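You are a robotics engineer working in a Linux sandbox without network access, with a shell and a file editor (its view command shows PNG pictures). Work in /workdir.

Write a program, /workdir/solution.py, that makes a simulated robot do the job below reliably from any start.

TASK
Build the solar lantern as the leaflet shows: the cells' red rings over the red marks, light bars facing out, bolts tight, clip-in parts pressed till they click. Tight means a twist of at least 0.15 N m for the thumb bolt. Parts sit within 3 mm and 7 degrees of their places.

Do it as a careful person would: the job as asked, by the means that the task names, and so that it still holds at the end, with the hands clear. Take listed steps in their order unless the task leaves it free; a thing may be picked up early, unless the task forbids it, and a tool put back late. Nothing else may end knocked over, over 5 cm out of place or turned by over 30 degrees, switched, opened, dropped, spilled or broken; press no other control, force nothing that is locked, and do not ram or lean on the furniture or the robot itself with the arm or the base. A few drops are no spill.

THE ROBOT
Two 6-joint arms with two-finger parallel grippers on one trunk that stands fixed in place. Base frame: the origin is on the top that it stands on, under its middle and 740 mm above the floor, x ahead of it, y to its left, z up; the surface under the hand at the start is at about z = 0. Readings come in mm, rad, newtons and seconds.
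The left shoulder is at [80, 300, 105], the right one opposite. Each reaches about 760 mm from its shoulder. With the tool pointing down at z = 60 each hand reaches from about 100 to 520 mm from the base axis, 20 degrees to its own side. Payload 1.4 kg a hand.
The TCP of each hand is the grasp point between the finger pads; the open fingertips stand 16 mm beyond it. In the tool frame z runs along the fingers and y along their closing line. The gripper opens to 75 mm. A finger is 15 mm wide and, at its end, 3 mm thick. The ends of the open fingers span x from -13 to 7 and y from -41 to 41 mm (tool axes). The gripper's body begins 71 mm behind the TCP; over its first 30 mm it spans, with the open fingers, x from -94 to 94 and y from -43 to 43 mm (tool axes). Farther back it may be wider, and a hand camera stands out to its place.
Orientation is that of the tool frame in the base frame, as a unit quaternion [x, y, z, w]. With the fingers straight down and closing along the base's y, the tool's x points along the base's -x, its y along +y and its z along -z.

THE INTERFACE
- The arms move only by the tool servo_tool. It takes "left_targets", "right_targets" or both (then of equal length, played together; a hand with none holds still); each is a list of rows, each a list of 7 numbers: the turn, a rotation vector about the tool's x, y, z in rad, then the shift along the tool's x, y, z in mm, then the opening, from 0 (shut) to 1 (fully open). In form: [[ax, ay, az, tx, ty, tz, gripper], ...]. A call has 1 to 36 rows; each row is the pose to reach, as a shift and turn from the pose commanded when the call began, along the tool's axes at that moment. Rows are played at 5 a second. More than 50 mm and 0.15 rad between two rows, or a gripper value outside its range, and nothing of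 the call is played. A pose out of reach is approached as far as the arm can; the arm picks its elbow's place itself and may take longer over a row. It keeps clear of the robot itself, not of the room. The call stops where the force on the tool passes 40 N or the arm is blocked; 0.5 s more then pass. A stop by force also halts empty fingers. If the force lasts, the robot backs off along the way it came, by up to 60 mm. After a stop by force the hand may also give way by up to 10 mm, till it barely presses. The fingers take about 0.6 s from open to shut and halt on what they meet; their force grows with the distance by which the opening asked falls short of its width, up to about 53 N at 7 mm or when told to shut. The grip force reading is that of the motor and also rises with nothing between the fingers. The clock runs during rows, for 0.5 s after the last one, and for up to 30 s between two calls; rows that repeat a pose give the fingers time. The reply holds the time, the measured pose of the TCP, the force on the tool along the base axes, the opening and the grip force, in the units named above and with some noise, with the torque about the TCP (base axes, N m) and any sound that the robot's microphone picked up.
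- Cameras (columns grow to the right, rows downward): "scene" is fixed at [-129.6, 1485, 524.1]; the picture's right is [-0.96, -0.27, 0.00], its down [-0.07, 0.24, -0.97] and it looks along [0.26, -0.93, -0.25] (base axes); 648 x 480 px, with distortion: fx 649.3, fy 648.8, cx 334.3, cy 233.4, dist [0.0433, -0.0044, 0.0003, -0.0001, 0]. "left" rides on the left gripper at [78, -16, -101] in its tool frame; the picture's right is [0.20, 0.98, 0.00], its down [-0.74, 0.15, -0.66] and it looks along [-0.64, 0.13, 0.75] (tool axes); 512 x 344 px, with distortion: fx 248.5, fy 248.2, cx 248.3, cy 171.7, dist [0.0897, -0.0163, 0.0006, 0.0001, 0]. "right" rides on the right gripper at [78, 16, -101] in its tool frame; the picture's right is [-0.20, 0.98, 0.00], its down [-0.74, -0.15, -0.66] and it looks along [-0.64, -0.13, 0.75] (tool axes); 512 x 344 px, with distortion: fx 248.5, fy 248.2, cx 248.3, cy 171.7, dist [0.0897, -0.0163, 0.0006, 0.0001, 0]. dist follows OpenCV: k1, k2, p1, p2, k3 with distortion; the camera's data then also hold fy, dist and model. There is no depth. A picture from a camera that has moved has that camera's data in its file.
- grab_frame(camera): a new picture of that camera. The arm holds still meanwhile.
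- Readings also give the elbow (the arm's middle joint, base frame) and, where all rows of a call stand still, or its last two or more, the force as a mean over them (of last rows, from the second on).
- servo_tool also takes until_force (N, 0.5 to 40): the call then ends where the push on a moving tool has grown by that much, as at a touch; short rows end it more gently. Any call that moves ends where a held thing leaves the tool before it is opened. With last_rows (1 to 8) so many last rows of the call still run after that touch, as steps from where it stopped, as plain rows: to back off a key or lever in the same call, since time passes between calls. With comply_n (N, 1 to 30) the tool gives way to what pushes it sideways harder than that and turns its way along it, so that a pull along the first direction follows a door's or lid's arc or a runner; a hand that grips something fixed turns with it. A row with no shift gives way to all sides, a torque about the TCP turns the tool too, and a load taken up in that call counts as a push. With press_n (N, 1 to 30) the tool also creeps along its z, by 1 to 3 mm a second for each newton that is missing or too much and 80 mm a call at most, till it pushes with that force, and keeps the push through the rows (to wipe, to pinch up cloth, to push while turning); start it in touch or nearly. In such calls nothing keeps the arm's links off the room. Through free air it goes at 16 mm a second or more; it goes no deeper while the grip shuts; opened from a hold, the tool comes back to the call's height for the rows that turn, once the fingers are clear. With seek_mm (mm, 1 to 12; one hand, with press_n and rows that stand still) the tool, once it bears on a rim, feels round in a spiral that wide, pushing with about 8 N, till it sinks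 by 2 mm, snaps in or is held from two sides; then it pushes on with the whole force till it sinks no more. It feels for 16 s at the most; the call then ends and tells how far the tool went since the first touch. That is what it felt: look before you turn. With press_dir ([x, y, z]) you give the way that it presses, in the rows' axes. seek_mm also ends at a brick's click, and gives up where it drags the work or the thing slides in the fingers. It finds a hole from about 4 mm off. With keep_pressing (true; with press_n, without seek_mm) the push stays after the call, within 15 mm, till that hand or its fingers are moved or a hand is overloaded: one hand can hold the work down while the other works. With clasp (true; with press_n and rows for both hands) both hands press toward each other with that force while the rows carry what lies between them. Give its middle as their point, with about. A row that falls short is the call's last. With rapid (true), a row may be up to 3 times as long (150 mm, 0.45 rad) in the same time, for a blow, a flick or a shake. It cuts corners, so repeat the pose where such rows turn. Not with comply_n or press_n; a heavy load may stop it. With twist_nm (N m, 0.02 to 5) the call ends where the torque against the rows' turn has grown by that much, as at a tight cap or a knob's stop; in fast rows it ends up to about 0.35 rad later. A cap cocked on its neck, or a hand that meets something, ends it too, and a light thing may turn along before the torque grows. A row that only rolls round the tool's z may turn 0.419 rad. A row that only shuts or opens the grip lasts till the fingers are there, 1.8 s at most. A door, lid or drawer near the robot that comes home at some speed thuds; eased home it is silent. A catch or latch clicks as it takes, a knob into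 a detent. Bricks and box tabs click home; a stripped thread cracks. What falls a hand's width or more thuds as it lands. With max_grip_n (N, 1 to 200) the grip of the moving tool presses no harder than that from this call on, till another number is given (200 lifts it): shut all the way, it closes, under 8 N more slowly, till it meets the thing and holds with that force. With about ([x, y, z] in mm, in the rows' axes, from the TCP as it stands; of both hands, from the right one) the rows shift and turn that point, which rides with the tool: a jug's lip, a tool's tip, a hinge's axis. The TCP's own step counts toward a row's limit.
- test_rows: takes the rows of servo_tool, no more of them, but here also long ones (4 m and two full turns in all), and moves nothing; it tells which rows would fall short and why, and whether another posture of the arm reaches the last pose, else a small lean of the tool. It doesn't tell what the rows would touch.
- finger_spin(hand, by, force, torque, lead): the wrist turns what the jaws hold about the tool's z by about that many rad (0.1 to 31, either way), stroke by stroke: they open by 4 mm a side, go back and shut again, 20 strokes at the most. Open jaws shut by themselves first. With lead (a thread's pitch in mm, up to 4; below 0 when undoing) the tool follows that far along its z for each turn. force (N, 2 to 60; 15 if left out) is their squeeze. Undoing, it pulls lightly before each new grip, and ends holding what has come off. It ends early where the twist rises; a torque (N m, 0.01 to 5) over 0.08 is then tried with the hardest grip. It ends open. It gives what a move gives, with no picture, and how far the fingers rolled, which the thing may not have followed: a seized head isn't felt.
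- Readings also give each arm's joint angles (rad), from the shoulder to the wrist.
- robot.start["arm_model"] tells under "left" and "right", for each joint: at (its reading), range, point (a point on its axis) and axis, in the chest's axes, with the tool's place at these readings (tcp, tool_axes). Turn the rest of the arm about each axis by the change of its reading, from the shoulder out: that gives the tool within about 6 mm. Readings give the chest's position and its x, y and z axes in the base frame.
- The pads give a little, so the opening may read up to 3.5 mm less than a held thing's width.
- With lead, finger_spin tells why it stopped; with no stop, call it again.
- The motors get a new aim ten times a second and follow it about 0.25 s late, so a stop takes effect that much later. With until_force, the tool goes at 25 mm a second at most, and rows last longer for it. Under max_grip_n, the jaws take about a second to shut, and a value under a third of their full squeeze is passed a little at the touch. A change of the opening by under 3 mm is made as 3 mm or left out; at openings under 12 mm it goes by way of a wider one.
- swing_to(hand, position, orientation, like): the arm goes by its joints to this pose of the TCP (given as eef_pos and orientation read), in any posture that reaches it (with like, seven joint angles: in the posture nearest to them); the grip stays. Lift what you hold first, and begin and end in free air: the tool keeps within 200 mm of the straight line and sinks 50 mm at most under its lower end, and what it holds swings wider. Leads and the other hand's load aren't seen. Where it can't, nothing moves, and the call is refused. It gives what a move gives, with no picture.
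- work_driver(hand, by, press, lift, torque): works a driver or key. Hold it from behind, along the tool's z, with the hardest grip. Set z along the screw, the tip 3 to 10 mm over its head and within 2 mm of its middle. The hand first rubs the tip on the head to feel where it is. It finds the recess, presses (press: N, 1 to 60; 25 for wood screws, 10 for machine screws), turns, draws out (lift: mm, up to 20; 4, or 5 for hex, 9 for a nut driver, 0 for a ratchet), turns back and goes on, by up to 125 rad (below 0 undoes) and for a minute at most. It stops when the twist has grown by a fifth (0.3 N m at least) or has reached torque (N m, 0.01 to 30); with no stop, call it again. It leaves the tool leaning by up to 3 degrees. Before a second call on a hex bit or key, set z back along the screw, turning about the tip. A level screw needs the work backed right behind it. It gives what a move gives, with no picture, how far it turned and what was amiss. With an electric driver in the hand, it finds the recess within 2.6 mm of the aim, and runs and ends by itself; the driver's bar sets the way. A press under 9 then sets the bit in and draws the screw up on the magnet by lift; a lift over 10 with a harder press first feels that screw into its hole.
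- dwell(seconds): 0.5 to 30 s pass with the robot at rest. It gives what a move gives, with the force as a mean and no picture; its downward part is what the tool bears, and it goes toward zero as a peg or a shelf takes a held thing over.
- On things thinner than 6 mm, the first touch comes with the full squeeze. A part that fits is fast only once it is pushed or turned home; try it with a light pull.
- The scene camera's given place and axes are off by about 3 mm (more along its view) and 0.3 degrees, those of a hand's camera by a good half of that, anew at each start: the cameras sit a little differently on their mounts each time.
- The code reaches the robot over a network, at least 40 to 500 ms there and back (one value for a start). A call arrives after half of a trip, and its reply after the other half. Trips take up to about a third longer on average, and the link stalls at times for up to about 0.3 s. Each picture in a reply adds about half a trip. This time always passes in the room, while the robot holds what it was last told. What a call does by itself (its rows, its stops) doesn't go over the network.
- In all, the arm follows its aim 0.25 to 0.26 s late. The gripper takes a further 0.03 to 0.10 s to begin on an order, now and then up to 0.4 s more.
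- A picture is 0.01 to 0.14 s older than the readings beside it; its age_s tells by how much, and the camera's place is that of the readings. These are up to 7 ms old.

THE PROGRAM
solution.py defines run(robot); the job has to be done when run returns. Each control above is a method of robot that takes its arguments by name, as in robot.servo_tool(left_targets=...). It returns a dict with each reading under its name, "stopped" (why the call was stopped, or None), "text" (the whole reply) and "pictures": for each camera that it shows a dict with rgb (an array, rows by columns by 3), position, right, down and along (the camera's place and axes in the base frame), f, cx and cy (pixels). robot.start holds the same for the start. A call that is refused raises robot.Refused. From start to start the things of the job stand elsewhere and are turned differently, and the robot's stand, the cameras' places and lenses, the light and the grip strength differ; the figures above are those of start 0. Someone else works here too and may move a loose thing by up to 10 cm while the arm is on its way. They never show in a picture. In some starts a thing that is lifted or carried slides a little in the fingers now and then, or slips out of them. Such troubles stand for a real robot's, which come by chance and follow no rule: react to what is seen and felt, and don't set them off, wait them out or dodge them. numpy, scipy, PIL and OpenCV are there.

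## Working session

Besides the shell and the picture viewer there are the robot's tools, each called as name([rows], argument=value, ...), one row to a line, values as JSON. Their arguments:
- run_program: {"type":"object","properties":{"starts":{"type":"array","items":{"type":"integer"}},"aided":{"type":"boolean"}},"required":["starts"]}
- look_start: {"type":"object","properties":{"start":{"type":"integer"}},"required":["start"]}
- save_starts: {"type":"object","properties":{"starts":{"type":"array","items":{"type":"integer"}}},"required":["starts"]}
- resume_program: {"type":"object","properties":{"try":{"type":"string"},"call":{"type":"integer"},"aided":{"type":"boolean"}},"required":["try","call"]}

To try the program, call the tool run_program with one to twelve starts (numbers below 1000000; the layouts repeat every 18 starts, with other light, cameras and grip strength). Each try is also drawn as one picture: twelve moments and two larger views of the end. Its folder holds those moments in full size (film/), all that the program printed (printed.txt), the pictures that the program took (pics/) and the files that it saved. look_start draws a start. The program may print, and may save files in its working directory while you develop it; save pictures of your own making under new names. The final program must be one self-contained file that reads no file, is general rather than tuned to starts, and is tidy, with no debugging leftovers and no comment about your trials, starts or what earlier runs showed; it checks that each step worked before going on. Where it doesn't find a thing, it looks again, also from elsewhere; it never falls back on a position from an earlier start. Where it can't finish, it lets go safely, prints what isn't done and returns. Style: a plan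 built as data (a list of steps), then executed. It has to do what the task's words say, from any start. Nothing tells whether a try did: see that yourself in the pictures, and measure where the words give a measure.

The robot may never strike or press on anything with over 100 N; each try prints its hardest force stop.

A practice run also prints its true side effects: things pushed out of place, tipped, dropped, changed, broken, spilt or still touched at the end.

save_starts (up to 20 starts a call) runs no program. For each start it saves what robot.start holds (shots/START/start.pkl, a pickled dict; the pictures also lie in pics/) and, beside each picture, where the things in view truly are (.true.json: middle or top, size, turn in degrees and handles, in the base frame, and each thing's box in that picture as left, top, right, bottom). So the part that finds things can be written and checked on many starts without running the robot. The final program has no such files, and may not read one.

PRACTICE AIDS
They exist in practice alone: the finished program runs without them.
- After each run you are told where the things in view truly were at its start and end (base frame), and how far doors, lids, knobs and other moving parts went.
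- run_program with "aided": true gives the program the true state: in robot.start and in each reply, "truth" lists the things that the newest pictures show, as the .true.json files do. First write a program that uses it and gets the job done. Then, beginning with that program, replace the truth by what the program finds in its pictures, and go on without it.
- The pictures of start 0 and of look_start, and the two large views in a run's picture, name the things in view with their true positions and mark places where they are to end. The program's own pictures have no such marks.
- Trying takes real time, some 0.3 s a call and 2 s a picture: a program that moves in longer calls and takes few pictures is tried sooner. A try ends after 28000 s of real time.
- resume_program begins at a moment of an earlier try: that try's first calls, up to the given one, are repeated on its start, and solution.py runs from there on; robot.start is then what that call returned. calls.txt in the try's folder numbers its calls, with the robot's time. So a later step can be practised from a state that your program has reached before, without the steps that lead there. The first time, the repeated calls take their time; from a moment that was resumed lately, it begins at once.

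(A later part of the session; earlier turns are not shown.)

```bash
cd /workdir; cat src/30* src/40* src/45*
```

```text
# ---------------------------------------------------------------- pictures and edges

TAP = 0.5
TAPS = np.arange(-4, 4.01, TAP)
BLUR = 0.8
PALETTE = {name: COLOURS[name] for name in ('table', 'black', 'green', 'grey', 'red', 'purple', 'blue', 'yellow', 'navy')}
PALETTE['glass'] = (88, 112, 108)


def tint(rgb):
    """Colours in a space in which shade counts for little."""
    logs = np.log(rgb + 32.0)
    return np.stack([logs[..., 0] - logs[..., 1], logs[..., 2] - logs[..., 1], 0.33 * logs[..., 1]], -1)


class Lens:
    def __init__(self, data):
        self.size = np.array(np.shape(data['rgb'])[1::-1])
        self.focal = np.array([data['f'], data.get('fy', data['f'])])
        self.centre = np.array([data['cx'], data['cy']])
        self.dist = np.array(data.get('dist', np.zeros(5)), float)

    def project(self, points):
        """Pixels of points that are given in the camera's frame."""
        x, y = np.moveaxis(points[..., :2] / np.maximum(points[..., 2:], 1.0), -1, 0)
        k1, k2, p1, p2, _ = self.dist
        square = np.minimum(x * x + y * y, 2.5)
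        gain = 1 + square * (k1 + k2 * square)
        bent = (x * gain + 2 * p1 * x * y + p2 * (square + 2 * x * x),
                y * gain + 2 * p2 * x * y + p1 * (square + 2 * y * y))
        return np.stack(bent, -1) * self.focal + self.centre

    def rays(self, pixels):
        matrix = np.diag(np.r_[self.focal, 1.0])
        matrix[:2, 2] = self.centre
        flat = cv2.undistortPoints(np.asarray(pixels, float).reshape(-1, 1, 2), matrix, self.dist)[:, 0]
        return unit(np.c_[flat, np.ones(len(flat))])

    def shows(self, pixels, margin=0):
        return ((pixels > margin) & (pixels < self.size - 1 - margin)).all(-1)

    def at(self, image, pixels):
        spots = np.clip(np.rint(pixels).astype(int), 0, self.size - 1)
        return image[spots[..., 1], spots[..., 0]]


class Picture(Lens):
    def __init__(self, data):
        super().__init__(data)
        self.rgb = np.asarray(data['rgb'], np.float32)
        self.slopes = {}
        self.hidden = np.zeros(self.rgb.shape[:2], bool)

    def silhouette(self, shape, seen, grown=0):
        """A mask that covers each solid of a shape."""
        mask = np.zeros(self.hidden.shape, np.uint8)
        for solid in shape.solids:
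            corners = apply(seen, solid.corners())
            points = np.linspace(corners[:, None], corners[None], 5).reshape(-1, 3)
            points = points[points[:, 2] > 0.4 * norm(points)]
            if len(points):
                cv2.fillConvexPoly(mask, cv2.convexHull(np.rint(self.project(points)).astype(np.int32)), 1)
        return cv2.dilate(mask, np.ones((2 * grown + 1,) * 2)) > 0

    def tints(self):
        return tint(cv2.GaussianBlur(self.rgb, (0, 0), 0.7))

    def paints(self):
        """For each pixel, the number of the nearest colour of the palette."""
        return np.argmin([norm(self.tints - tint(np.array(colour))) for colour in PALETTE.values()], 0)

    def painted(self, name):
        return self.paints == list(PALETTE).index(name)

    def slope(self, blur):
        """Colour gradients along x and y, scaled so that any clear edge has a length near 1."""
        if blur not in self.slopes:
            soft = cv2.GaussianBlur(self.rgb, (0, 0), blur)
            both = np.dstack([cv2.Sobel(soft, -1, 1, 0, scale=1 / 8), cv2.Sobel(soft, -1, 0, 1, scale=1 / 8)])
            power = (both ** 2).sum(2)
            level = np.sqrt(cv2.GaussianBlur(power, (0, 0), 1.5 * blur) + power)
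            self.slopes[blur] = both * (~self.hidden / (0.7 * level + 6.0 / blur))[..., None]
        return self.slopes[blur]


def lookup(image, pixels, way=cv2.INTER_LINEAR):
    return cv2.remap(image, pixels.astype(np.float32), None, way, borderMode=cv2.BORDER_REPLICATE)


class Outline:
    """The edges of one thing of a scene as a camera should see them, with the colours on their two sides."""

    def __init__(self, picture, camera, scene, number, spacing=2.5):
        shape, place = scene[number]
        self.picture, self.camera, self.scene = picture, camera, scene
        seen = inv(camera) @ place
        eye = inv(seen)[:3, 3]
        pitch = spacing * norm(eye - shape.middle) / picture.focal[0]
        marks = [piece.edge_marks(eye, pitch) for piece in shape.pieces]
        self.points = np.vstack([piece.points_at(m) for piece, m in zip(shape.pieces, marks)])
        tangents = np.vstack([m[:, 5:8] @ piece.frame[:3, :3].T for piece, m in zip(shape.pieces, marks)])
        self.edge = np.concatenate([100 * k + m[:, 8] for k, m in enumerate(marks)]).astype(int)
        ahead = apply(seen, self.points)
        self.range = norm(ahead)
        self.pixels = picture.project(ahead)
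        along = picture.project(ahead + 0.1 * tangents @ seen[:3, :3].T) - self.pixels
        self.normals = unit(along)[:, ::-1] * (1, -1)
        stretch = norm(along) * 10 * self.range / picture.focal[0]
        curve = np.concatenate([piece.radius * m[:, 7] for piece, m in zip(shape.pieces, marks)])
        self.slack = self.range / 110 + np.sqrt(0.6 * curve * self.range / picture.focal[0]) / np.maximum(stretch, 0.25)
        self.keep(picture.shows(self.pixels, 4) & (ahead[:, 2] > 20) & (stretch > 0.25))
        depth, colour, owner = self.across(np.array([-0.2, 0.2]))
        self.contrast = colour[:, 1] - colour[:, 0]
        gap = np.where(owner == number, np.abs(depth - self.range[:, None]), np.inf).min(1)
        self.keep((gap < self.slack) & (depth.min(1) > self.range - self.slack) & (norm(self.contrast) > 14))

    def keep(self, rows):
        for name in ('points', 'edge', 'slack', 'range', 'pixels', 'normals', 'contrast', 'kernel', 'zero'):
            if hasattr(self, name):
                setattr(self, name, getattr(self, name)[rows])

    def __len__(self):
        return len(self.points)

    def across(self, offsets):
        pixels = self.pixels[:, None] + offsets[:, None] * self.normals[:, None]
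        rays = self.picture.rays(pixels) @ self.camera[:3, :3].T if len(self) else np.zeros((0, 3))
        depth, colour, owner = trace(self.scene, self.camera[:3, 3], rays)
        size = pixels.shape[:2]
        return depth.reshape(size), colour.reshape(*size, 3), owner.reshape(size)

    def agreement(self, pixels, blur):
        """How well each edge point fits the picture if it lies at pixels (trials x points x 2)."""
        wanted = (self.normals[:, :, None] * unit(self.contrast)[:, None]).reshape(-1, 6).astype(np.float32)
        slopes = self.picture.at(self.picture.slope(blur), pixels)
        return np.einsum('tpk,pk->tp', slopes, wanted) * self.picture.shows(pixels)

    def prepare(self):
        """Draws the expected colour profile across each edge point; its slope is the filter that finds it."""
        colour = self.across(np.arange(-4.125, 4.2, TAP / 2))[1]
        colour = (colour[:, ::2] + colour[:, 1::2]) / 2
        slope = gaussian_filter1d(colour, BLUR / TAP, axis=1, order=1, mode='nearest')
        self.kernel = (slope * np.exp(-0.5 * (TAPS / 1.2) ** 2)[:, None])[:, 4:-4]
        own = self.respond(slope)
        best = own[:, 1:-1].argmax(1) + 1
        self.zero = peak_at(own, best) * TAP - 2
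        self.kernel = self.kernel / np.maximum(own.max(1), 1e-6)[:, None, None]
        self.keep((np.abs(self.zero) < 0.7) & (np.sqrt(np.maximum(own.max(1), 0)) > 4))
        return self

    def respond(self, slope):
        windows = np.lib.stride_tricks.sliding_window_view(slope, self.kernel.shape[1], axis=1)
        return np.einsum('psck,pkc->ps', windows, self.kernel)

    def measure(self, pixels, reach):
        """Offset along the normal of the edge nearest to each pixel, and its strength (1: as expected)."""
        offsets = np.arange(-reach - 3, reach + 3.01, TAP)
        line = pixels[:, None] + offsets[:, None] * self.normals[:, None]
        along = (self.normals[:, ::-1] * (1, -1))[:, None]
        profile = sum(lookup(self.picture.rgb, line + k * along, cv2.INTER_CUBIC) for k in (-0.9, 0, 0.9)) / 3
        response = self.respond(np.gradient(profile, axis=1))
        places = offsets[4:-4]
        inner = response[:, 1:-1]
        crest = (inner >= response[:, :-2]) & (inner >= response[:, 2:]) & (inner > 0)
        merit = crest * np.minimum(inner, 1.0) * np.exp(-0.5 * (places[1:-1] / (0.7 * reach)) ** 2)
        best = merit.argmax(1) + 1
        strength = response[np.arange(len(best)), best] * (merit.max(1) > 0)
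        return places[0] + peak_at(response, best) * TAP - self.zero, strength

    def jacobian(self, seen):
        """Pixels of the points, and their motion along the normals for a twist of the thing in its own frame."""
        ahead = apply(seen, self.points)
        pixels = self.picture.project(ahead)
        moved = self.picture.project(ahead[:, None] + 0.01 * seen[:3, :3].T) - pixels[:, None]
        pull = np.einsum('pak,pk->pa', moved, self.normals) * 100
        return pixels, np.c_[pull, np.cross(self.points, pull)]

    def weights(self, strength):
        """Points of one edge share their bias, so a long edge counts for less than its number of points."""
        _, group, count = np.unique(self.edge, return_inverse=True, return_counts=True)
        noise = 0.12 + 9.0 / np.maximum(norm(self.contrast) * np.minimum(strength, 1.5), 1.0)
        return (strength > 0.2) / (noise ** 2 + 0.02 * count[group])


def peak_at(curves, index):
    rows = np.arange(len(curves))
    before, at, after = (curves[rows, index + k] for k in (-1, 0, 1))
    return index + np.clip(0.5 * (before - after) / np.minimum(before - 2 * at + after, -1e-9), -1, 1)


def rough_fit(outline, seen, doubt, dice):
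    """Draws poses from the doubt about a thing and narrows them down to the one whose edges agree best."""
    root = np.linalg.cholesky(doubt + 1e-10 * np.eye(6))
    rows = np.linspace(0, len(outline) - 1, min(len(outline), 110)).astype(int)
    outline.keep(rows)

    def pixels_for(draws):
        twists = draws @ root.T
        points = outline.points @ Rotation.from_rotvec(twists[:, 3:]).as_matrix().transpose(0, 2, 1)
        return outline.picture.project(apply(seen, points + twists[:, None, :3]))

    sway = np.sqrt(((pixels_for(np.eye(6)) - outline.pixels) ** 2).sum(2).mean(1).sum())
    kept, scatter, count = np.zeros((1, 6)), 1.3, int(np.clip(12 * sway ** 2, 200, 1200))
    while True:
        blur = 4.0 if sway * scatter > 12 else 2.0 if sway * scatter > 3 else 1.0
        draws = np.vstack([kept, kept[np.arange(count) % len(kept)] + scatter * dice.normal(size=(count, 6))])
        merit = outline.agreement(pixels_for(draws), blur).mean(1) - 0.004 * (draws ** 2).sum(1)
        kept, scatter, count = draws[np.argsort(-merit)[:10]], scatter * 0.4, 250
        if sway * scatter < 0.6:
            return root @ kept[0], merit.max()


Fit = namedtuple('Fit', 'place information edges count')


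def fine_fit(picture, camera, scene, number, start, doubt):
    """Moves a thing until its edges lie on the picture's. The doubt is about its place in the scene."""
    shape, expected = scene[number]
    scene, place = list(scene), start
    prior = np.linalg.inv(doubt + 1e-10 * np.eye(6))
    for reach in (3, 2):
        scene[number] = shape, place
        outline = Outline(picture, camera, scene, number)
        if len(outline) < 8 or len(outline.prepare()) < 8:
            return None
        offsets, strength = outline.measure(outline.pixels, reach)
        targets = outline.pixels + offsets[:, None] * outline.normals
        for step in range(5):
            pixels, jacobian = outline.jacobian(inv(camera) @ place)
            misses = ((targets - pixels) * outline.normals).sum(1)
            weights = outline.weights(strength) / (1 + (misses / max(0.55, reach / (step + 1.5))) ** 2) ** 2
            information = (jacobian.T * weights) @ jacobian
            pull = jacobian.T @ (weights * misses) + prior @ twist_of(inv(place) @ expected)
            place = place @ step_of(np.linalg.solve(information + prior, pull))
    pixels, jacobian = outline.jacobian(inv(camera) @ place)
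    misses = ((targets - pixels) * outline.normals).sum(1)
    found = (np.abs(misses) < 0.9) & (strength > 0.25)
    return Fit(place, information, found.mean(), len(outline))


def expected_tints(picture, camera, scene, pixels):
    """The colours that a scene gives the pixels, with a camera's blur, and who owns each pixel."""
    spots = pixels[:, None] + np.array([(0, 0), (1.4, 0), (-0.7, 1.2), (-0.7, -1.2)])
    _, colours, owners = trace(scene, camera[:3, 3], picture.rays(spots) @ camera[:3, :3].T)
    return tint(colours.reshape(-1, 4, 3).mean(1)), owners[::4]


def pixels_around(picture, shape, seen, most=500):
    rows, columns = np.nonzero(picture.silhouette(shape, seen, 3))
    return np.c_[columns, rows][::max(1, len(rows) // most)]


def likeness(picture, camera, scene, number):
    """The share of the pixels on and round a thing that have the colours expected of them."""
    shape, place = scene[number]
    pixels = pixels_around(picture, shape, inv(camera) @ place)
    if len(pixels) < 10:
        return 0.0
    tints, owners = expected_tints(picture, camera, scene, pixels)
    good = np.exp(-(norm(tints - picture.at(picture.tints, pixels)) / 0.28) ** 2)
    inside, beside = good[owners == number], good[owners == -1]
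    return (inside.mean() if len(inside) else 0.0) * (0.5 + 0.5 * (beside.mean() if len(beside) else 1.0))
# ---------------------------------------------------------------- the arms' build

JOINT_LOW = np.array([-2.583, -1.536, 0.035, -1.536, 0.035, -2.059])
JOINT_HIGH = np.array([3.019, 2.059, 3.054, 1.536, 3.107, 2.059])
JOINT_KEEP = np.array([0.1, 0.1, 0.42, 0.03, 0.25, 0.04])
UPPER_ARM, FOREARM, WRIST = 264.0, np.array([245.0, 0.0, 60.0]), 74.0
TIP = 16.5
FINGER = np.array([  # z, far x, near x, inner y, outer y
    (TIP, -5, 6, 0, 2.6), (0, -19, 7, 0, 6.5), (-35, -52, 9.5, 0.4, 15.5), (-55, -92, 11, 0.9, 23), (-71, -92, 12, 1, 23)])


def spin(axis, angles):
    """Turns about the axis 0, 1 or 2, as an array of poses."""
    out = np.zeros(np.shape(angles) + (4, 4))
    a, b = (axis + 1) % 3, (axis + 2) % 3
    out[..., axis, axis] = out[..., 3, 3] = 1
    out[..., a, a] = out[..., b, b] = np.cos(angles)
    out[..., b, a] = np.sin(angles)
    out[..., a, b] = -out[..., b, a]
    return out


def link_poses(sign, joints):
    """The six links and the tool in the frame of the arm's stand. The sign is -1 for the left arm."""
    q = np.moveaxis(joints, -1, 0)
    steps = (shift(0, 0, 105) @ spin(2, sign * q[0]), shift(20) @ spin(1, q[1]),
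             shift(0, 0, UPPER_ARM) @ spin(1, q[2] - np.pi / 2), shift(*FOREARM) @ spin(1, q[3]),
             shift(WRIST) @ spin(2, sign * (np.pi / 2 - q[4])), spin(0, sign * q[5]), shift(166.3, 0, -44) @ rot_y(90))
    return list(itertools.accumulate(steps, np.matmul))


def joint_screws(sign, joints):
    """The twist of the tool, in its own axes, for a turn of each joint."""
    *links, tool = link_poses(sign, joints)
    axes = (sign * EZ, EY, EY, EY, -sign * EZ, sign * EX)
    return np.array([adjoint(inv(tool) @ link)[:, 3:] @ axis for link, axis in zip(links, axes)]).T


def solve_joints(sign, tools):
    """The joints for tool poses in the frame of the arm's stand; NaN where there are none."""
    wrist = tools[..., :3, :] @ (-44, 0, -166.3, 1) - (0, 0, 105)
    swivel = np.arctan2(wrist[..., 1], wrist[..., 0])
    rest = spin(2, -swivel) @ tools
    side = np.arcsin(np.clip(rest[..., 1, 2], -1, 1))
    pitch = (np.arctan2(-rest[..., 2, 2], rest[..., 0, 2]) + 2) % (2 * np.pi) - 2
    rest = spin(2, -side) @ spin(1, -pitch) @ rest
    out = norm(wrist[..., :2]) - 20 - WRIST * np.cos(pitch)
    up = wrist[..., 2] + WRIST * np.sin(pitch)
    fore = norm(FOREARM)
    cosine = (out ** 2 + up ** 2 - UPPER_ARM ** 2 - fore ** 2) / (2 * UPPER_ARM * fore)
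    bend = np.arccos(np.where(np.abs(cosine) < 0.995, cosine, np.nan))
    shoulder = np.arctan2(out, up) - np.arctan2(fore * np.sin(bend), UPPER_ARM + fore * cosine)
    elbow = bend + np.arctan2(FOREARM[2], FOREARM[0])
    return np.stack([sign * swivel, shoulder, elbow, pitch - shoulder - elbow + np.pi / 2, np.pi / 2 - sign * side,
                     sign * np.arctan2(rest[..., 2, 1], rest[..., 1, 1])], -1)


def joint_room(joints):
    """How far the joints are from the ends of their useful range, in rad."""
    return np.nan_to_num((np.minimum(joints - JOINT_LOW, JOINT_HIGH - joints) - JOINT_KEEP).min(-1), nan=-9.0)


def finger_shape():
    """The finger on the tool's +y side when shut, a little larger than it is, and the rail it runs on."""
    grown = FINGER + (0, -0.7, 0.7, -0.4, 0.7)
    grown[0, 0] += 0.7
    return [[(x, y, cut[0]) for cut in pair for x in cut[1:3] for y in cut[3:]] for pair in zip(grown, grown[1:])]


def finger_balls():
    """Balls (x, y, z, radius) that fill the finger on the tool's +y side when shut."""
    balls, z = [], TIP - 1.3
    while z > -71:
        far, near, inner, outer = (np.interp(-z, -FINGER[:, 0], FINGER[:, k]) for k in range(1, 5))
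        radius = (outer - inner) / 2
        pitch = max(3.0, 1.2 * radius)
        xs = np.linspace(far + radius, near - 0.8 * radius, int((near - far) / pitch) + 1)
        balls += [(x, inner + radius, z, radius) for x in xs]
        z -= pitch
    return np.array(balls)


def hand_balls(sign, opening):
    """Balls that fill the fingers, the gripper's body and the camera, in the tool's frame; for one opening or many."""
    body = [(x, y, -86, 20) for x in (-74, -53, -31, -10) for y in (-28, 0, 28)]
    body += [(-44, 0, z, 38) for z in (-115, -140, -165)]
    body += [(x, sign * (x + 44) / 8, -116, 12) for x in (0, 18, 36, 54)] + [(84, 16 * sign, -108, 21)]
    finger = FINGER_BALLS + np.asarray(opening)[..., None, None] * (0, 0.5, 0, 0)
    return np.concatenate([finger, finger * (1, -1, 1, 1), np.broadcast_to(body, finger.shape[:-2] + (len(body), 4))], -2)


FINGER_BALLS = finger_balls()
FINGERS = [Shape(*[Hull('finger', np.array(points) * (1, side, 1)) for points in finger_shape()]) for side in (-1, 1)]
RAIL = Shape(Prism('finger', 106, 130, -101, -66, x=-39))
LINK_BALLS = [  # link, then x, y, z and radius in its frame
    *[(0, 0, 0, z, 52) for z in (-70, -35, 0)], *[(1, 0, 0, z, 45) for z in range(45, 280, 44)],
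    *[(2, x, 0, 60, 40) for x in range(40, 250, 41)], (3, 40, 0, 0, 40), (3, 74, 0, 0, 40), (3, 74, 0, 40, 36)]
# ---------------------------------------------------------------- what the robot believes

def spread_of(*values):
    """A twist's covariance from its standard deviations: x, y, z in mm, then three turns in degrees."""
    return np.diag((np.array(values) * (1, 1, 1, DEG, DEG, DEG)) ** 2)


class Belief:
    """One Kalman filter over the errors of the arms, of the cameras' mounts and of the things' places."""

    def __init__(self):
        self.frames = []
        self.covariance = np.zeros((0, 0))

    def enrol(self, frame, covariance):
        start = len(self.covariance)
        self.frames.append(frame)
        self.covariance = block_diag(self.covariance, covariance)
        return slice(start, len(self.covariance))

    def save(self):
        return self.covariance.copy(), [dict(vars(frame)) for frame in self.frames]

    def restore(self, saved):
        self.covariance = saved[0].copy()
        for frame, state in zip(self.frames, saved[1]):
            vars(frame).update(state)

    def relation(self, frame, reference):
        """The pose of a frame as seen from another, and how its error depends on the state."""
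        seen = inv(reference.pose()) @ frame.pose()
        return seen, frame.jacobian() - adjoint(inv(seen)) @ reference.jacobian()

    def doubt(self, frame, reference):
        jacobian = self.relation(frame, reference)[1]
        return jacobian @ self.covariance @ jacobian.T

    def learn(self, frame, reference, seen, information):
        """Takes in a measurement of where a frame is, as seen from another."""
        expected, jacobian = self.relation(frame, reference)
        shared = self.covariance @ jacobian.T
        gain = shared @ np.linalg.solve(np.eye(6) + information @ jacobian @ shared, information)
        change = gain @ twist_of(inv(expected) @ seen)
        self.covariance -= gain @ shared.T
        self.covariance = (self.covariance + self.covariance.T) / 2
        for each in self.frames:
            each.nudge(change[each.slots])


class Frame:
    """A pose on top of its parent's; its error is a twist in its own axes."""

    def __init__(self, belief, parent, local, covariance):
        self.belief, self.parent, self.local = belief, parent, local
        self.slots = belief.enrol(self, covariance)

    def pose(self):
        return self.parent.pose() @ self.local if self.parent else self.local

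    def own_jacobian(self):
        return np.eye(6)

    def jacobian(self):
        out = np.zeros((6, len(self.belief.covariance)))
        if self.parent:
            out += adjoint(inv(self.local)) @ self.parent.jacobian()
        out[:, self.slots] += self.own_jacobian()
        return out

    def nudge(self, change):
        self.local = self.local @ step_of(change)

    def loosen(self, covariance):
        self.belief.covariance[self.slots, self.slots] += covariance

    def fade(self, share):
        """Keeps only this share of the link between the frame's error and all else."""
        self.belief.covariance[self.slots] *= share
        self.belief.covariance[:, self.slots] *= share

    def put(self, parent, local, covariance):
        self.parent, self.local = parent, local
        self.fade(0)
        self.loosen(covariance)

    def hang_on(self, parent):
        """From now on the frame moves with another parent; it stays where it is."""
        local, rows = self.belief.relation(self, parent)
        self.parent, self.local = parent, local
        covariance = self.belief.covariance
        covariance[self.slots] = rows @ covariance
        covariance[:, self.slots] = covariance @ rows.T


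class Linkage(Frame):
    """The tool on an arm's stand. Each joint is off its reading by an offset and a sag under the hand's weight."""

    def __init__(self, belief, stand, sign):
        spread = np.array([1.5, 1.5, 1.5, 3.5, 2, 2, 0.01, 0.5, 0.5, 1.5, 1.5, 1.5]) * DEG
        super().__init__(belief, stand, np.eye(4), np.diag(spread ** 2))
        self.sign, self.errors = sign, np.zeros(12)
        self.joints = self.settled = np.zeros(6)

    def levers(self, joints):
        """The weight's lever about each joint, per 400 mm."""
        *links, tool = link_poses(self.sign, joints)
        middle = tool[..., :3, :] @ (-40, 0, -120, 1)
        axes = ((2, self.sign), (1, 1), (1, 1), (1, 1), (2, -self.sign), (0, self.sign))
        return np.stack([way * np.cross(middle - link[..., :3, 3], link[..., :3, axis])[..., 2]
                         for link, (axis, way) in zip(links, axes)], -1) / 400

    def bend(self, joints):
        return self.errors[:6] + self.errors[6:] * self.levers(joints)

    def set(self, joints):
        self.joints = joints
        self.local = link_poses(self.sign, joints + self.bend(joints))[-1]

    def own_jacobian(self):
        screws = joint_screws(self.sign, self.joints + self.bend(self.joints))
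        return np.c_[screws, screws * self.levers(self.joints)]

    def nudge(self, change):
        self.errors = self.errors + change
        self.set(self.joints)
```

```bash
cd /workdir; cat src/50* src/55* src/57*
```

```text
# ---------------------------------------------------------------- driving an arm

FULL_OPENING = 75.0
DOWN = rot_y(180)
REAL_JOINTS = [0, 1, 3, 4, 5, 6]
STIFFNESS = np.array([80, 80, 80, 10, 10, 10]) * 1000.0  # N mm per rad
FRICTION_LAG = np.array([0.25, 0.55, 0.42, 0.35, 0.4, 0.3]) * DEG
WANDER = spread_of(0.7, 0.7, 0.7, 0.17, 0.17, 0.17)


def camera_pose(data):
    left, _, right = np.linalg.svd(np.column_stack([data['right'], data['down'], data['along']]))
    return pose(left @ right, data['position'])


class Arm:
    """One arm. Its joints are springs with friction, so the aim is led past the place that is wanted."""

    def __init__(self, robot, belief, side):
        self.robot, self.side, self.sign = robot, side, -1 if side == 'left' else 1
        model = robot.start['arm_model'][side]
        self.base = shift(*model['point'][0][:2])
        self.joints = self.aim = np.array(model['at'])[REAL_JOINTS]
        sway = shift(*robot.start['chest position']) @ shift(z=-105)
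        self.mount = inv(sway @ self.read_pose(self.joints)) @ camera_pose(robot.start['pictures'][side])
        self.lens = Lens(robot.start['pictures'][side])
        self.stand = Frame(belief, None, self.base, spread_of(10, 10, 4, 0.4, 0.4, 0.01))
        self.linkage = Linkage(belief, self.stand, self.sign)
        self.hand = Frame(belief, self.linkage, np.eye(4), WANDER)
        self.camera = Frame(belief, self.hand, self.mount, spread_of(1.2, 1.2, 1.2, 0.2, 0.2, 0.2))
        self.linkage.set(self.joints)
        self.lag = np.array([FRICTION_LAG, -FRICTION_LAG])
        self.opening = self.width = FULL_OPENING
        self.adrift = True
        self.held = self.other = None
        self.force = np.zeros(3)
        self.sounds = []

    def read_pose(self, joints):
        """The tool's pose as the robot itself reckons it."""
        return self.base @ link_poses(self.sign, joints)[-1]

    def links_at(self, joints):
        return [self.stand.local @ link for link in link_poses(self.sign, joints + self.linkage.bend(joints))]

    def pose_at(self, joints):
        return self.links_at(joints)[-1] @ self.hand.local

    def link_balls(self, joints):
        links = self.links_at(joints)
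        return np.concatenate([carried(links[link], [ball]) for link, *ball in LINK_BALLS], -2)

    def balls(self, joints, opening):
        return np.concatenate([self.link_balls(joints), carried(self.pose_at(joints), hand_balls(self.sign, opening))], -2)

    def joints_for(self, tools):
        true = solve_joints(self.sign, inv(self.stand.local) @ tools @ inv(self.hand.local))
        return true - self.linkage.bend(true - self.linkage.errors[:6])

    def settle(self, joints=None):
        """Tells the belief where the arm is; the farther it went, the less is known of its local error."""
        joints = self.joints if joints is None else joints
        if joints is self.linkage.settled is self.linkage.joints:
            return
        share = np.exp(-0.5 * (norm(joints - self.linkage.settled) / 0.5) ** 2)
        self.hand.local = step_of(share * twist_of(self.hand.local))
        self.hand.fade(share)
        self.hand.loosen((1 - share ** 2) * WANDER)
        self.linkage.settled = joints
        self.linkage.set(joints)

    def take_reading(self, reply):
        joints = np.array(reply[self.side + '_joint angles'])[REAL_JOINTS]
        told = pose(Rotation.from_quat(reply[self.side + '_orientation']).as_matrix(), reply[self.side + '_eef_pos'])
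        weight = 1 / np.array([0.06, 0.06, 0.06, 0.0006, 0.0006, 0.0006])
        screws = joint_screws(self.sign, joints) * weight[:, None]
        miss = twist_of(inv(self.read_pose(joints)) @ told) * weight
        self.joints = joints + np.linalg.solve(screws.T @ screws + np.eye(6) / 0.0003 ** 2, screws.T @ miss)
        self.linkage.set(self.joints)
        self.width = reply[self.side + '_gripper_width']
        self.force = np.array(reply.get(self.side + '_mean force') or reply[self.side + '_contact_force'])
        self.sounds += [line for line in reply['text'].splitlines() if 'sound' in line or 'heard' in line]

    def play(self, aims, opening=None, **options):
        """Commands the joints through these aims, five a second. Tells whether all were played."""
        self.opening = self.opening if opening is None else float(np.clip(opening, 0, FULL_OPENING))
        rows, last = [], self.aim
        for aim in aims:
            step = twist_of(inv(self.read_pose(last)) @ self.read_pose(aim))
            count = 1 + int(max(norm(step[:3]) / 46, norm(step[3:]) / 0.14))
            rows += list(np.linspace(last, aim, count + 1)[1:])
            last = aim
        for first in range(0, len(rows), 36):
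            part = np.array(rows[first:first + 36])
            steps = [twist_of(step) for step in inv(self.read_pose(self.aim)) @ self.read_pose(part)]
            targets = [[*step[3:].tolist(), *step[:3].tolist(), self.opening / FULL_OPENING] for step in steps]
            reply = self.robot.servo_tool(**{self.side + '_targets': targets}, **options)
            self.take_reading(reply)
            self.aim = part[-1]
            if reply['stopped'] or re.search('out of reach|short of|fell short', reply['text']):
                self.aim, self.adrift = self.joints, True
                return False
        return True

    def anchor(self):
        """Makes the commanded pose known again, in free air."""
        tool = self.read_pose(self.joints)
        joints = self.joints
        try:
            self.take_reading(self.robot.swing_to(
                hand=self.side, position=tool[:3, 3].tolist(), like=np.insert(joints, 2, 0).tolist(),
                orientation=Rotation.from_matrix(tool[:3, :3]).as_quat().tolist()))
        except self.robot.Refused:
            return
        self.aim, self.adrift = joints, False

    def led(self, path):
        """The aims that make the joints follow a path in spite of their friction."""
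        aims, place, aim = [], self.joints, self.aim
        for joints in path:
            moving = np.abs(joints - place) > 0.02 * DEG
            aim = np.where(moving, joints + np.where(joints > place, *self.lag), aim)
            place = np.where(moving, joints, place)
            aims.append(aim)
        return aims

    def follow(self, path, opening=None, free=True, **options):
        """Goes through these joint readings. In free air it learns how far the joints lag."""
        travel = path[-1] - ([self.joints] + list(path))[max(0, len(path) - 4)]
        aims = self.led(path)
        done = self.play(aims + aims[-1:], opening, **options)
        if done and free:
            rows = np.array([travel > 0.5 * DEG, travel < -0.5 * DEG])
            self.lag = self.lag + 0.5 * rows * np.clip(self.aim - self.joints - self.lag, -0.5 * DEG, 0.5 * DEG)
        return done

    def joint_line(self, corners, pace=34.0):
        """Rows along straight lines in joint space, about pace mm apart and shorter at the end."""
        path = []
        for start, end in zip(corners, corners[1:]):
            tools = self.read_pose(np.linspace(start, end, 9))
            steps = np.array([twist_of(inv(a) @ b) for a, b in zip(tools, tools[1:])])
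            length = 8 * max(norm(steps[:, :3]).max(), 300 * norm(steps[:, 3:]).max())
            path += list(np.linspace(start, end, 2 + int(length / pace))[1:])
        return eased(corners[0], path)

    def straight_line(self, start, end, pace):
        """Rows along a straight line between two tool poses."""
        step = twist_of(inv(start) @ end)
        count = 1 + int(max(norm(step[:3]), 300 * norm(step[3:])) / pace)
        return list(self.joints_for(np.array([blend(start, end, (k + 1) / count) for k in range(count)])))

    def slide_to(self, tool, pace=15.0, **more):
        path = [joints for joints in self.straight_line(self.hand.pose(), tool, pace) if joint_room(joints) > -0.025]
        return bool(path) and self.follow(eased(self.joints, path), **more)

    def home_on(self, tool, within=0.7, tries=3):
        """Creeps up to a pose in free air."""
        for _ in range(tries):
            miss = self.joints_for(tool) - self.joints
            if not norm(self.hand.pose()[:3, 3] - tool[:3, 3]) > within or not np.isfinite(miss).all():
                break
            against = miss * (self.aim - self.joints) < 0
            across = np.where(miss > 0, *self.lag) * 0.8 - (self.aim - self.joints)
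            step = miss + across * against * (np.abs(miss) > 0.06 * DEG)
            self.play([self.aim + 0.6 * step, self.aim + step])

    def give(self, joints, force, point):
        """How far the joints' springs must be wound up to push with a force at a point in the tool's frame."""
        push = force @ self.pose_at(joints)[:3, :3]
        return joint_screws(self.sign, joints).T @ np.r_[push, np.cross(point, push)] / STIFFNESS

    def grip(self, opening, force=200):
        self.play([self.aim] * 4, opening, max_grip_n=force)


def eased(start, path):
    before = ([start] + path)[-2]
    return path[:-1] + [before + share * (path[-1] - before) for share in (0.7, 1.0)]
# ---------------------------------------------------------------- seeing

BENCH_AREA = np.array([(40, -520), (660, 760)])
RESTING = (0.1, 0.15, 0.15)  # doubt about the height and the two tilts of a thing that lies on the bench


def level_doubt(place, across, height, tilt, heading):
    """A covariance in a thing's own axes from deviations along and about the bench's axes."""
    back = adjoint(pose(place[:3, :3].T))
    return back @ spread_of(across, across, height, tilt, tilt, heading) @ back.T


class Thing(Frame):
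    def __init__(self, belief, kind):
        super().__init__(belief, None, np.eye(4), np.zeros((6, 6)))
        self.kind, self.shape, self.looks = kind, SHAPES[kind], LOOKS[kind]
        self.known = self.built = False

    def middle(self):
        return apply(self.pose(), self.shape.middle)

    def lay(self, place, across, heading):
        self.put(None, place, level_doubt(place, across, 0.1, 0.12, heading))
        self.known = True


def hand_shapes(tool, width):
    return [(FINGERS[0], tool @ shift(y=-width / 2)), (FINGERS[1], tool @ shift(y=width / 2)), (RAIL, tool)]


class View:
    """A hand camera's picture, with the state of the arms."""

    def __init__(self, arm, data):
        self.arm, self.picture, self.width = arm, Picture(data), arm.width
        self.other_arm = arm.other.balls(arm.other.joints, arm.other.width)
        self.other_hand = hand_shapes(arm.other.hand.pose(), arm.other.width)
        self.joints = solve_joints(arm.sign, inv(arm.base) @ camera_pose(data) @ inv(arm.mount))
        if not norm(self.joints - arm.joints) < 0.05:
            self.joints = arm.joints
        for shape, place in hand_shapes(np.eye(4), self.width):
            self.picture.hidden |= self.picture.silhouette(shape, inv(arm.camera.local) @ place, 2)

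    def camera(self):
        self.arm.settle(self.joints)
        return self.arm.camera.pose()

    def scene(self, thing, things):
        """What the camera has before it, with the given thing first."""
        others = [(other.shape, other.pose()) for other in things if other.known and other is not thing]
        return [(thing.shape, thing.pose())] + others + hand_shapes(self.arm.hand.pose(), self.width) + self.other_hand

    def share_in_sight(self, shape, place):
        ahead = apply(inv(self.camera()) @ place, shape.skin)
        pixels = self.picture.project(ahead)
        clear = self.picture.shows(pixels, 4) & ~self.picture.at(self.picture.hidden, pixels)
        return (clear & (ahead[:, 2] > 0.5 * norm(ahead))).mean()


class Eyes:
    def __init__(self, belief, things):
        self.belief, self.things = belief, things
        self.dice = np.random.default_rng(1)

    def fit(self, view, thing, doubt=None):
        """Fits a thing near its believed place. Gives the fit and a score from 0 to 1; None if it is out of sight."""
        camera = view.camera()
        scene = view.scene(thing, self.things)
        doubt = self.belief.doubt(thing, view.arm.camera) if doubt is None else doubt
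        outline = Outline(view.picture, camera, scene, 0, 3.0)
        if len(outline) < 10:
            return None, None
        twist, _ = rough_fit(outline, inv(camera) @ thing.pose(), doubt + self.slack(thing, camera, 1.5), self.dice)
        loose = 9 * doubt + self.slack(thing, camera, 8)
        fit = fine_fit(view.picture, camera, scene, 0, thing.pose() @ step_of(twist), loose)
        if fit is None:
            return None, None
        scene[0] = thing.shape, fit.place
        return fit, np.sqrt(fit.edges * likeness(view.picture, camera, scene, 0))

    @staticmethod
    def slack(thing, camera, scale=1.0):
        """The least doubt that one picture leaves about a thing."""
        toward = apply(inv(thing.pose()), camera[:3, 3]) - thing.shape.middle
        span, along = norm(toward), unit(toward)
        floor = spread_of(*[0.0006 * span] * 3, *[0.1 + 0.03 * span / thing.shape.reach] * 3)
        floor[:3, :3] += np.outer(along, along) * (span * (0.002 + 0.0003 * span / thing.shape.reach)) ** 2
        centre = adjoint(shift(*thing.shape.middle))
        return scale ** 2 * centre @ floor @ centre.T

    def accept(self, view, thing, fit):
        camera = view.camera()
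        information = fit.information @ np.linalg.inv(np.eye(6) + self.slack(thing, camera) @ fit.information)
        self.belief.learn(thing, view.arm.camera, inv(camera) @ fit.place, information)

    def observe(self, view, thing, least=0.5):
        """Takes in what a picture shows of a thing. Gives the score, or None if the thing is out of sight."""
        if view.share_in_sight(thing.shape, thing.pose()) < 0.15:
            return None
        fit, score = self.fit(view, thing)
        if fit and score >= least:
            self.accept(view, thing, fit)
        return score

    def seeds(self, view, thing, height):
        """Patches of a thing's telling colour that no known thing explains: (merit, view, point)."""
        picture, camera, looks = view.picture, view.camera(), thing.looks
        mask = picture.painted(looks.paint) & ~picture.hidden
        for other in self.things:
            if other.known and other is not thing:
                mask &= ~self.covered(view, other)
        mask = cv2.morphologyEx(mask.astype(np.uint8), cv2.MORPH_CLOSE, np.ones((3, 3)))
        _, _, stats, centres = cv2.connectedComponentsWithStats(cv2.morphologyEx(mask, cv2.MORPH_OPEN, np.ones((2, 2))))
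        if len(centres) < 2:
            return []
        ahead = picture.rays(centres[1:])
        rays = ahead @ camera[:3, :3].T
        span = (camera[2, 3] - height) / np.maximum(-rays[:, 2], 0.01)
        points = camera[:3, 3] + rays * span[:, None]
        areas = stats[1:, cv2.CC_STAT_AREA] * (span / picture.focal[0]) ** 2 * ahead[:, 2] ** 3
        misfit = np.abs(np.log(areas / looks.area))
        valid = (misfit < 1.3) & (span < 620) & ((points[:, :2] > BENCH_AREA[0]) & (points[:, :2] < BENCH_AREA[1])).all(1)
        seeds, own, bench = [], picture.painted(looks.paint), picture.painted('table')
        for k in np.flatnonzero(valid):
            left, top, width, depth = stats[k + 1, :4] + (-5, -5, 10, 10)
            around = np.s_[max(top, 0):top + depth, max(left, 0):left + width]
            on_bench = bench[around].sum() / max(1, (~own[around]).sum())
            seeds.append((2 * on_bench - misfit[k] - span[k] / 300, view, points[k]))
        return seeds

    @staticmethod
    def covered(view, thing):
        mask = view.picture.silhouette(thing.shape, inv(view.camera()) @ thing.pose(), 2)
        return mask & ~view.picture.painted('yellow') if thing.kind == 'handle' else mask

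    def guess(self, view, thing, rest, point):
        """Tries a thing in every heading with its telling colour at a point. Gives the best (score, fit)."""
        camera, looks = view.camera(), thing.looks
        upright = rest[2, 2] ** 2 > 0.9
        circle = 360 if not upright else 360 // looks.turns if looks.turns else 1
        trials = []
        for heading in range(0, circle, 30):
            place = rot_z(heading) @ rest
            place[:2, 3] = point[:2] - apply(place, looks.spot)[:2]
            thing.lay(place, 100, 12 if circle > 1 else 0.1)
            doubt = self.belief.doubt(thing, view.arm.camera)
            ray = unit(apply(inv(place), camera[:3, 3]) - looks.spot)
            bearing = (np.eye(3) - np.outer(ray, ray)) @ adjoint(inv(shift(*looks.spot)))[:3]
            noise = np.eye(3) * (2 + 0.15 * thing.shape.reach) ** 2
            doubt -= doubt @ bearing.T @ np.linalg.solve(bearing @ doubt @ bearing.T + noise, bearing @ doubt)
            outline = Outline(view.picture, camera, view.scene(thing, ()), 0, 4.0)
            if len(outline) >= 8:
                twist, merit = rough_fit(outline, inv(camera) @ place, doubt, self.dice)
                trials.append((merit, place, twist, doubt))
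        best = 0.0, None, None
        for _, place, twist, doubt in sorted(trials, key=lambda trial: -trial[0])[:3]:
            thing.local = place @ step_of(twist)
            fit, score = self.fit(view, thing, 0.06 * doubt)
            if fit and score > best[0] and view.share_in_sight(thing.shape, fit.place) > 0.55:
                best = score, fit, place
        thing.known = False
        return best

    def adopt(self, views, view, thing, fit, place):
        """Believes in a fit, and gives the mean score of the thing over the pictures that show it."""
        swing = yaw_of(fit.place @ inv(place))
        guess = rot_z(swing) @ place
        guess[:2, 3] = fit.place[:2, 3]
        thing.lay(guess, 60, 20)
        self.accept(view, thing, fit)
        scores = []
        for other in views:
            span = norm(other.camera()[:3, 3] - thing.middle())
            if other is not view and span < 520 and other.share_in_sight(thing.shape, thing.pose()) > 0.6:
                scores.append(self.observe(other, thing))
        return [score for score in scores if score is not None]

    def find(self, views, thing, rests):
        """Looks for a thing in the pictures, lying on the bench in one of the given ways."""
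        thing.known = False
        rests = [shift(z=thing.shape.floor(rest)) @ rest for rest in rests]
        seeds = [(*seed, rest) for rest in rests for view in views
                 for seed in self.seeds(view, thing, apply(rest, thing.looks.spot)[2])]
        best, before, tried = (0.58, None), self.belief.save(), []
        for _, view, point, rest in sorted(seeds, key=lambda seed: -seed[0]):
            if sum(norm(point - other) < 25 for other, way in tried if way is rest) >= 2:
                continue
            tried.append((point, rest))
            score, fit, place = self.guess(view, thing, rest, point)
            scores = [score] + (self.adopt(views, view, thing, fit, place) if score > 0.58 else [])
            merit = (sum(scores) + 0.3) / (len(scores) + 0.6)
            trace_find(thing, point, scores, merit)
            if merit > best[0]:
                best = merit, self.belief.save()
            self.belief.restore(before)
            if merit > 0.7 or len(tried) >= 14 * len(rests):
                break
        if best[1]:
            self.belief.restore(best[1])
        return thing.known

    def prefer(self, views, thing, options):
        """Picks the (shape, turn) that the pictures show among look-alikes. Gives its number and its lead."""
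        errors = np.zeros(len(options))
        for view in self.best_views(views, thing, 3):
            fit, score = self.fit(view, thing)
            if not fit or score < 0.4:
                continue
            picture, camera, others = view.picture, view.camera(), view.scene(thing, self.things)[1:]
            pixels = pixels_around(picture, thing.shape, inv(camera) @ fit.place, 5000)
            tints = np.array([expected_tints(picture, camera, [(shape, fit.place @ way)] + others, pixels)[0]
                              for shape, way in options])
            telling = norm(tints - tints.mean(0)).max(0) > 0.07
            misses = norm(tints - picture.at(picture.tints, pixels))[:, telling]
            errors += np.minimum(misses, 0.8).sum(1) / (telling.sum() + 10)
        order = np.argsort(errors)
        return order[0], errors[order[1]] - errors[order[0]]

    @staticmethod
    def best_views(views, thing, count):
        shares = [(view.share_in_sight(thing.shape, thing.pose()), view) for view in views]
        shares = [(norm(view.camera()[:3, 3] - thing.middle()) / share, view) for share, view in shares if share > 0.5]
        return [view for span, view in sorted(shares, key=lambda pair: pair[0])[:count] if span < 600]


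def trace_find(*_):
    pass
# ---------------------------------------------------------------- what else stands on the bench

CELL = 8.0
GRID_LOW, GRID_SIZE = np.array([-60.0, -700.0, 0.0]), (108, 205, 42)
LEAFLET_SLOPE = 2.6


class Clutter:
    """Space is taken to be filled over every spot that no picture shows as bare bench or as part of the kit."""

    def __init__(self):
        self.notes = []
        self.distances = self.bare = None

    def note(self, view, things):
        picture, camera = view.picture, view.camera()
        kit = picture.hidden.astype(np.uint8)
        for ball in view.other_arm:
            ahead = apply(inv(camera), ball[:3])
            if ahead[2] > 0.4 * norm(ahead):
                size = 1.1 * ball[3] * picture.focal[0] * norm(ahead) / ahead[2] ** 2
                cv2.circle(kit, tuple(picture.project(ahead).astype(int).tolist()), int(size), 1, -1)
        kit = kit > 0
        for thing in things:
            if thing.known:
                kit |= picture.silhouette(thing.shape, inv(camera) @ thing.pose(), 5)
        bench = cv2.erode(picture.painted('table').astype(np.uint8), np.ones((3, 3)))
        _, patches, stats, _ = cv2.connectedComponentsWithStats(cv2.morphologyEx(bench, cv2.MORPH_OPEN, np.ones((5, 5))))
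        bench = (patches > 0) & (stats[patches, cv2.CC_STAT_AREA] > 900)
        near_bench = cv2.dilate(bench.astype(np.uint8), np.ones((7, 7))) > 0
        paper = picture.rgb.min(2) > 165
        classes = np.select([bench, kit | near_bench, paper], [1, 0, 3], 2).astype(np.uint8)
        self.notes.append((view.arm, view.joints, classes))
        self.distances = None

    def sights(self, points):
        """For each point, how often it was seen against nothing known, the bench, some thing and paper."""
        counts = np.zeros((len(points), 4))
        for arm, joints, classes in self.notes:
            ahead = apply(inv(arm.pose_at(joints) @ arm.camera.local), points)
            rows = np.flatnonzero((ahead[:, 2] > 0.55 * norm(ahead)) & (norm(ahead) < 800))
            pixels = arm.lens.project(ahead[rows])
            counts[rows, arm.lens.at(classes, pixels) * arm.lens.shows(pixels)] += 1
        return counts

    def rebuild(self):
        cells = GRID_LOW + CELL * np.moveaxis(np.indices(GRID_SIZE), 0, -1)
        _, bench, other, paper = self.sights(cells[:, :, 0].reshape(-1, 3)).T.reshape(4, *GRID_SIZE[:2])
        taken = ((bench == 0) & (other + paper > 0)).astype(np.uint8)
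        taken = cv2.morphologyEx(taken, cv2.MORPH_OPEN, np.ones((2, 2)), anchor=(0, 0)) & taken
        white = cv2.blur(paper * taken, (21, 15)) > 0.25 * cv2.blur((paper + other) * taken, (21, 15))
        white &= cv2.erode(cv2.dilate(cv2.erode(taken, np.ones((15, 15))), np.ones((27, 27))), np.ones((3, 3))) > 0
        rows = np.arange(GRID_SIZE[0])[:, None]
        behind = CELL * (rows - np.maximum.accumulate(np.where(taken, -1, rows), 0))
        heights = np.where(white, LEAFLET_SLOPE * behind, 70) * taken
        filled = cells[..., 2] < heights[..., None]
        filled[filled] = self.sights(cells[filled])[:, 1] == 0
        self.distances = distance_transform_edt(~filled, CELL).astype(np.float32) - CELL / 2
        self.bare, self.heights = bench > 0, (filled * cells[..., 2]).max(2)

    def distance(self, points):
        if self.distances is None:
            self.rebuild()
        return map_coordinates(self.distances, ((points - GRID_LOW) / CELL).T, order=1, mode='nearest')

    def is_bare(self, points):
        """Whether the bench has been seen under each point."""
        self.distance(points[:1])
        return map_coordinates(self.bare * 1.0, ((points - GRID_LOW)[:, :2] / CELL).T, order=0) > 0
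```

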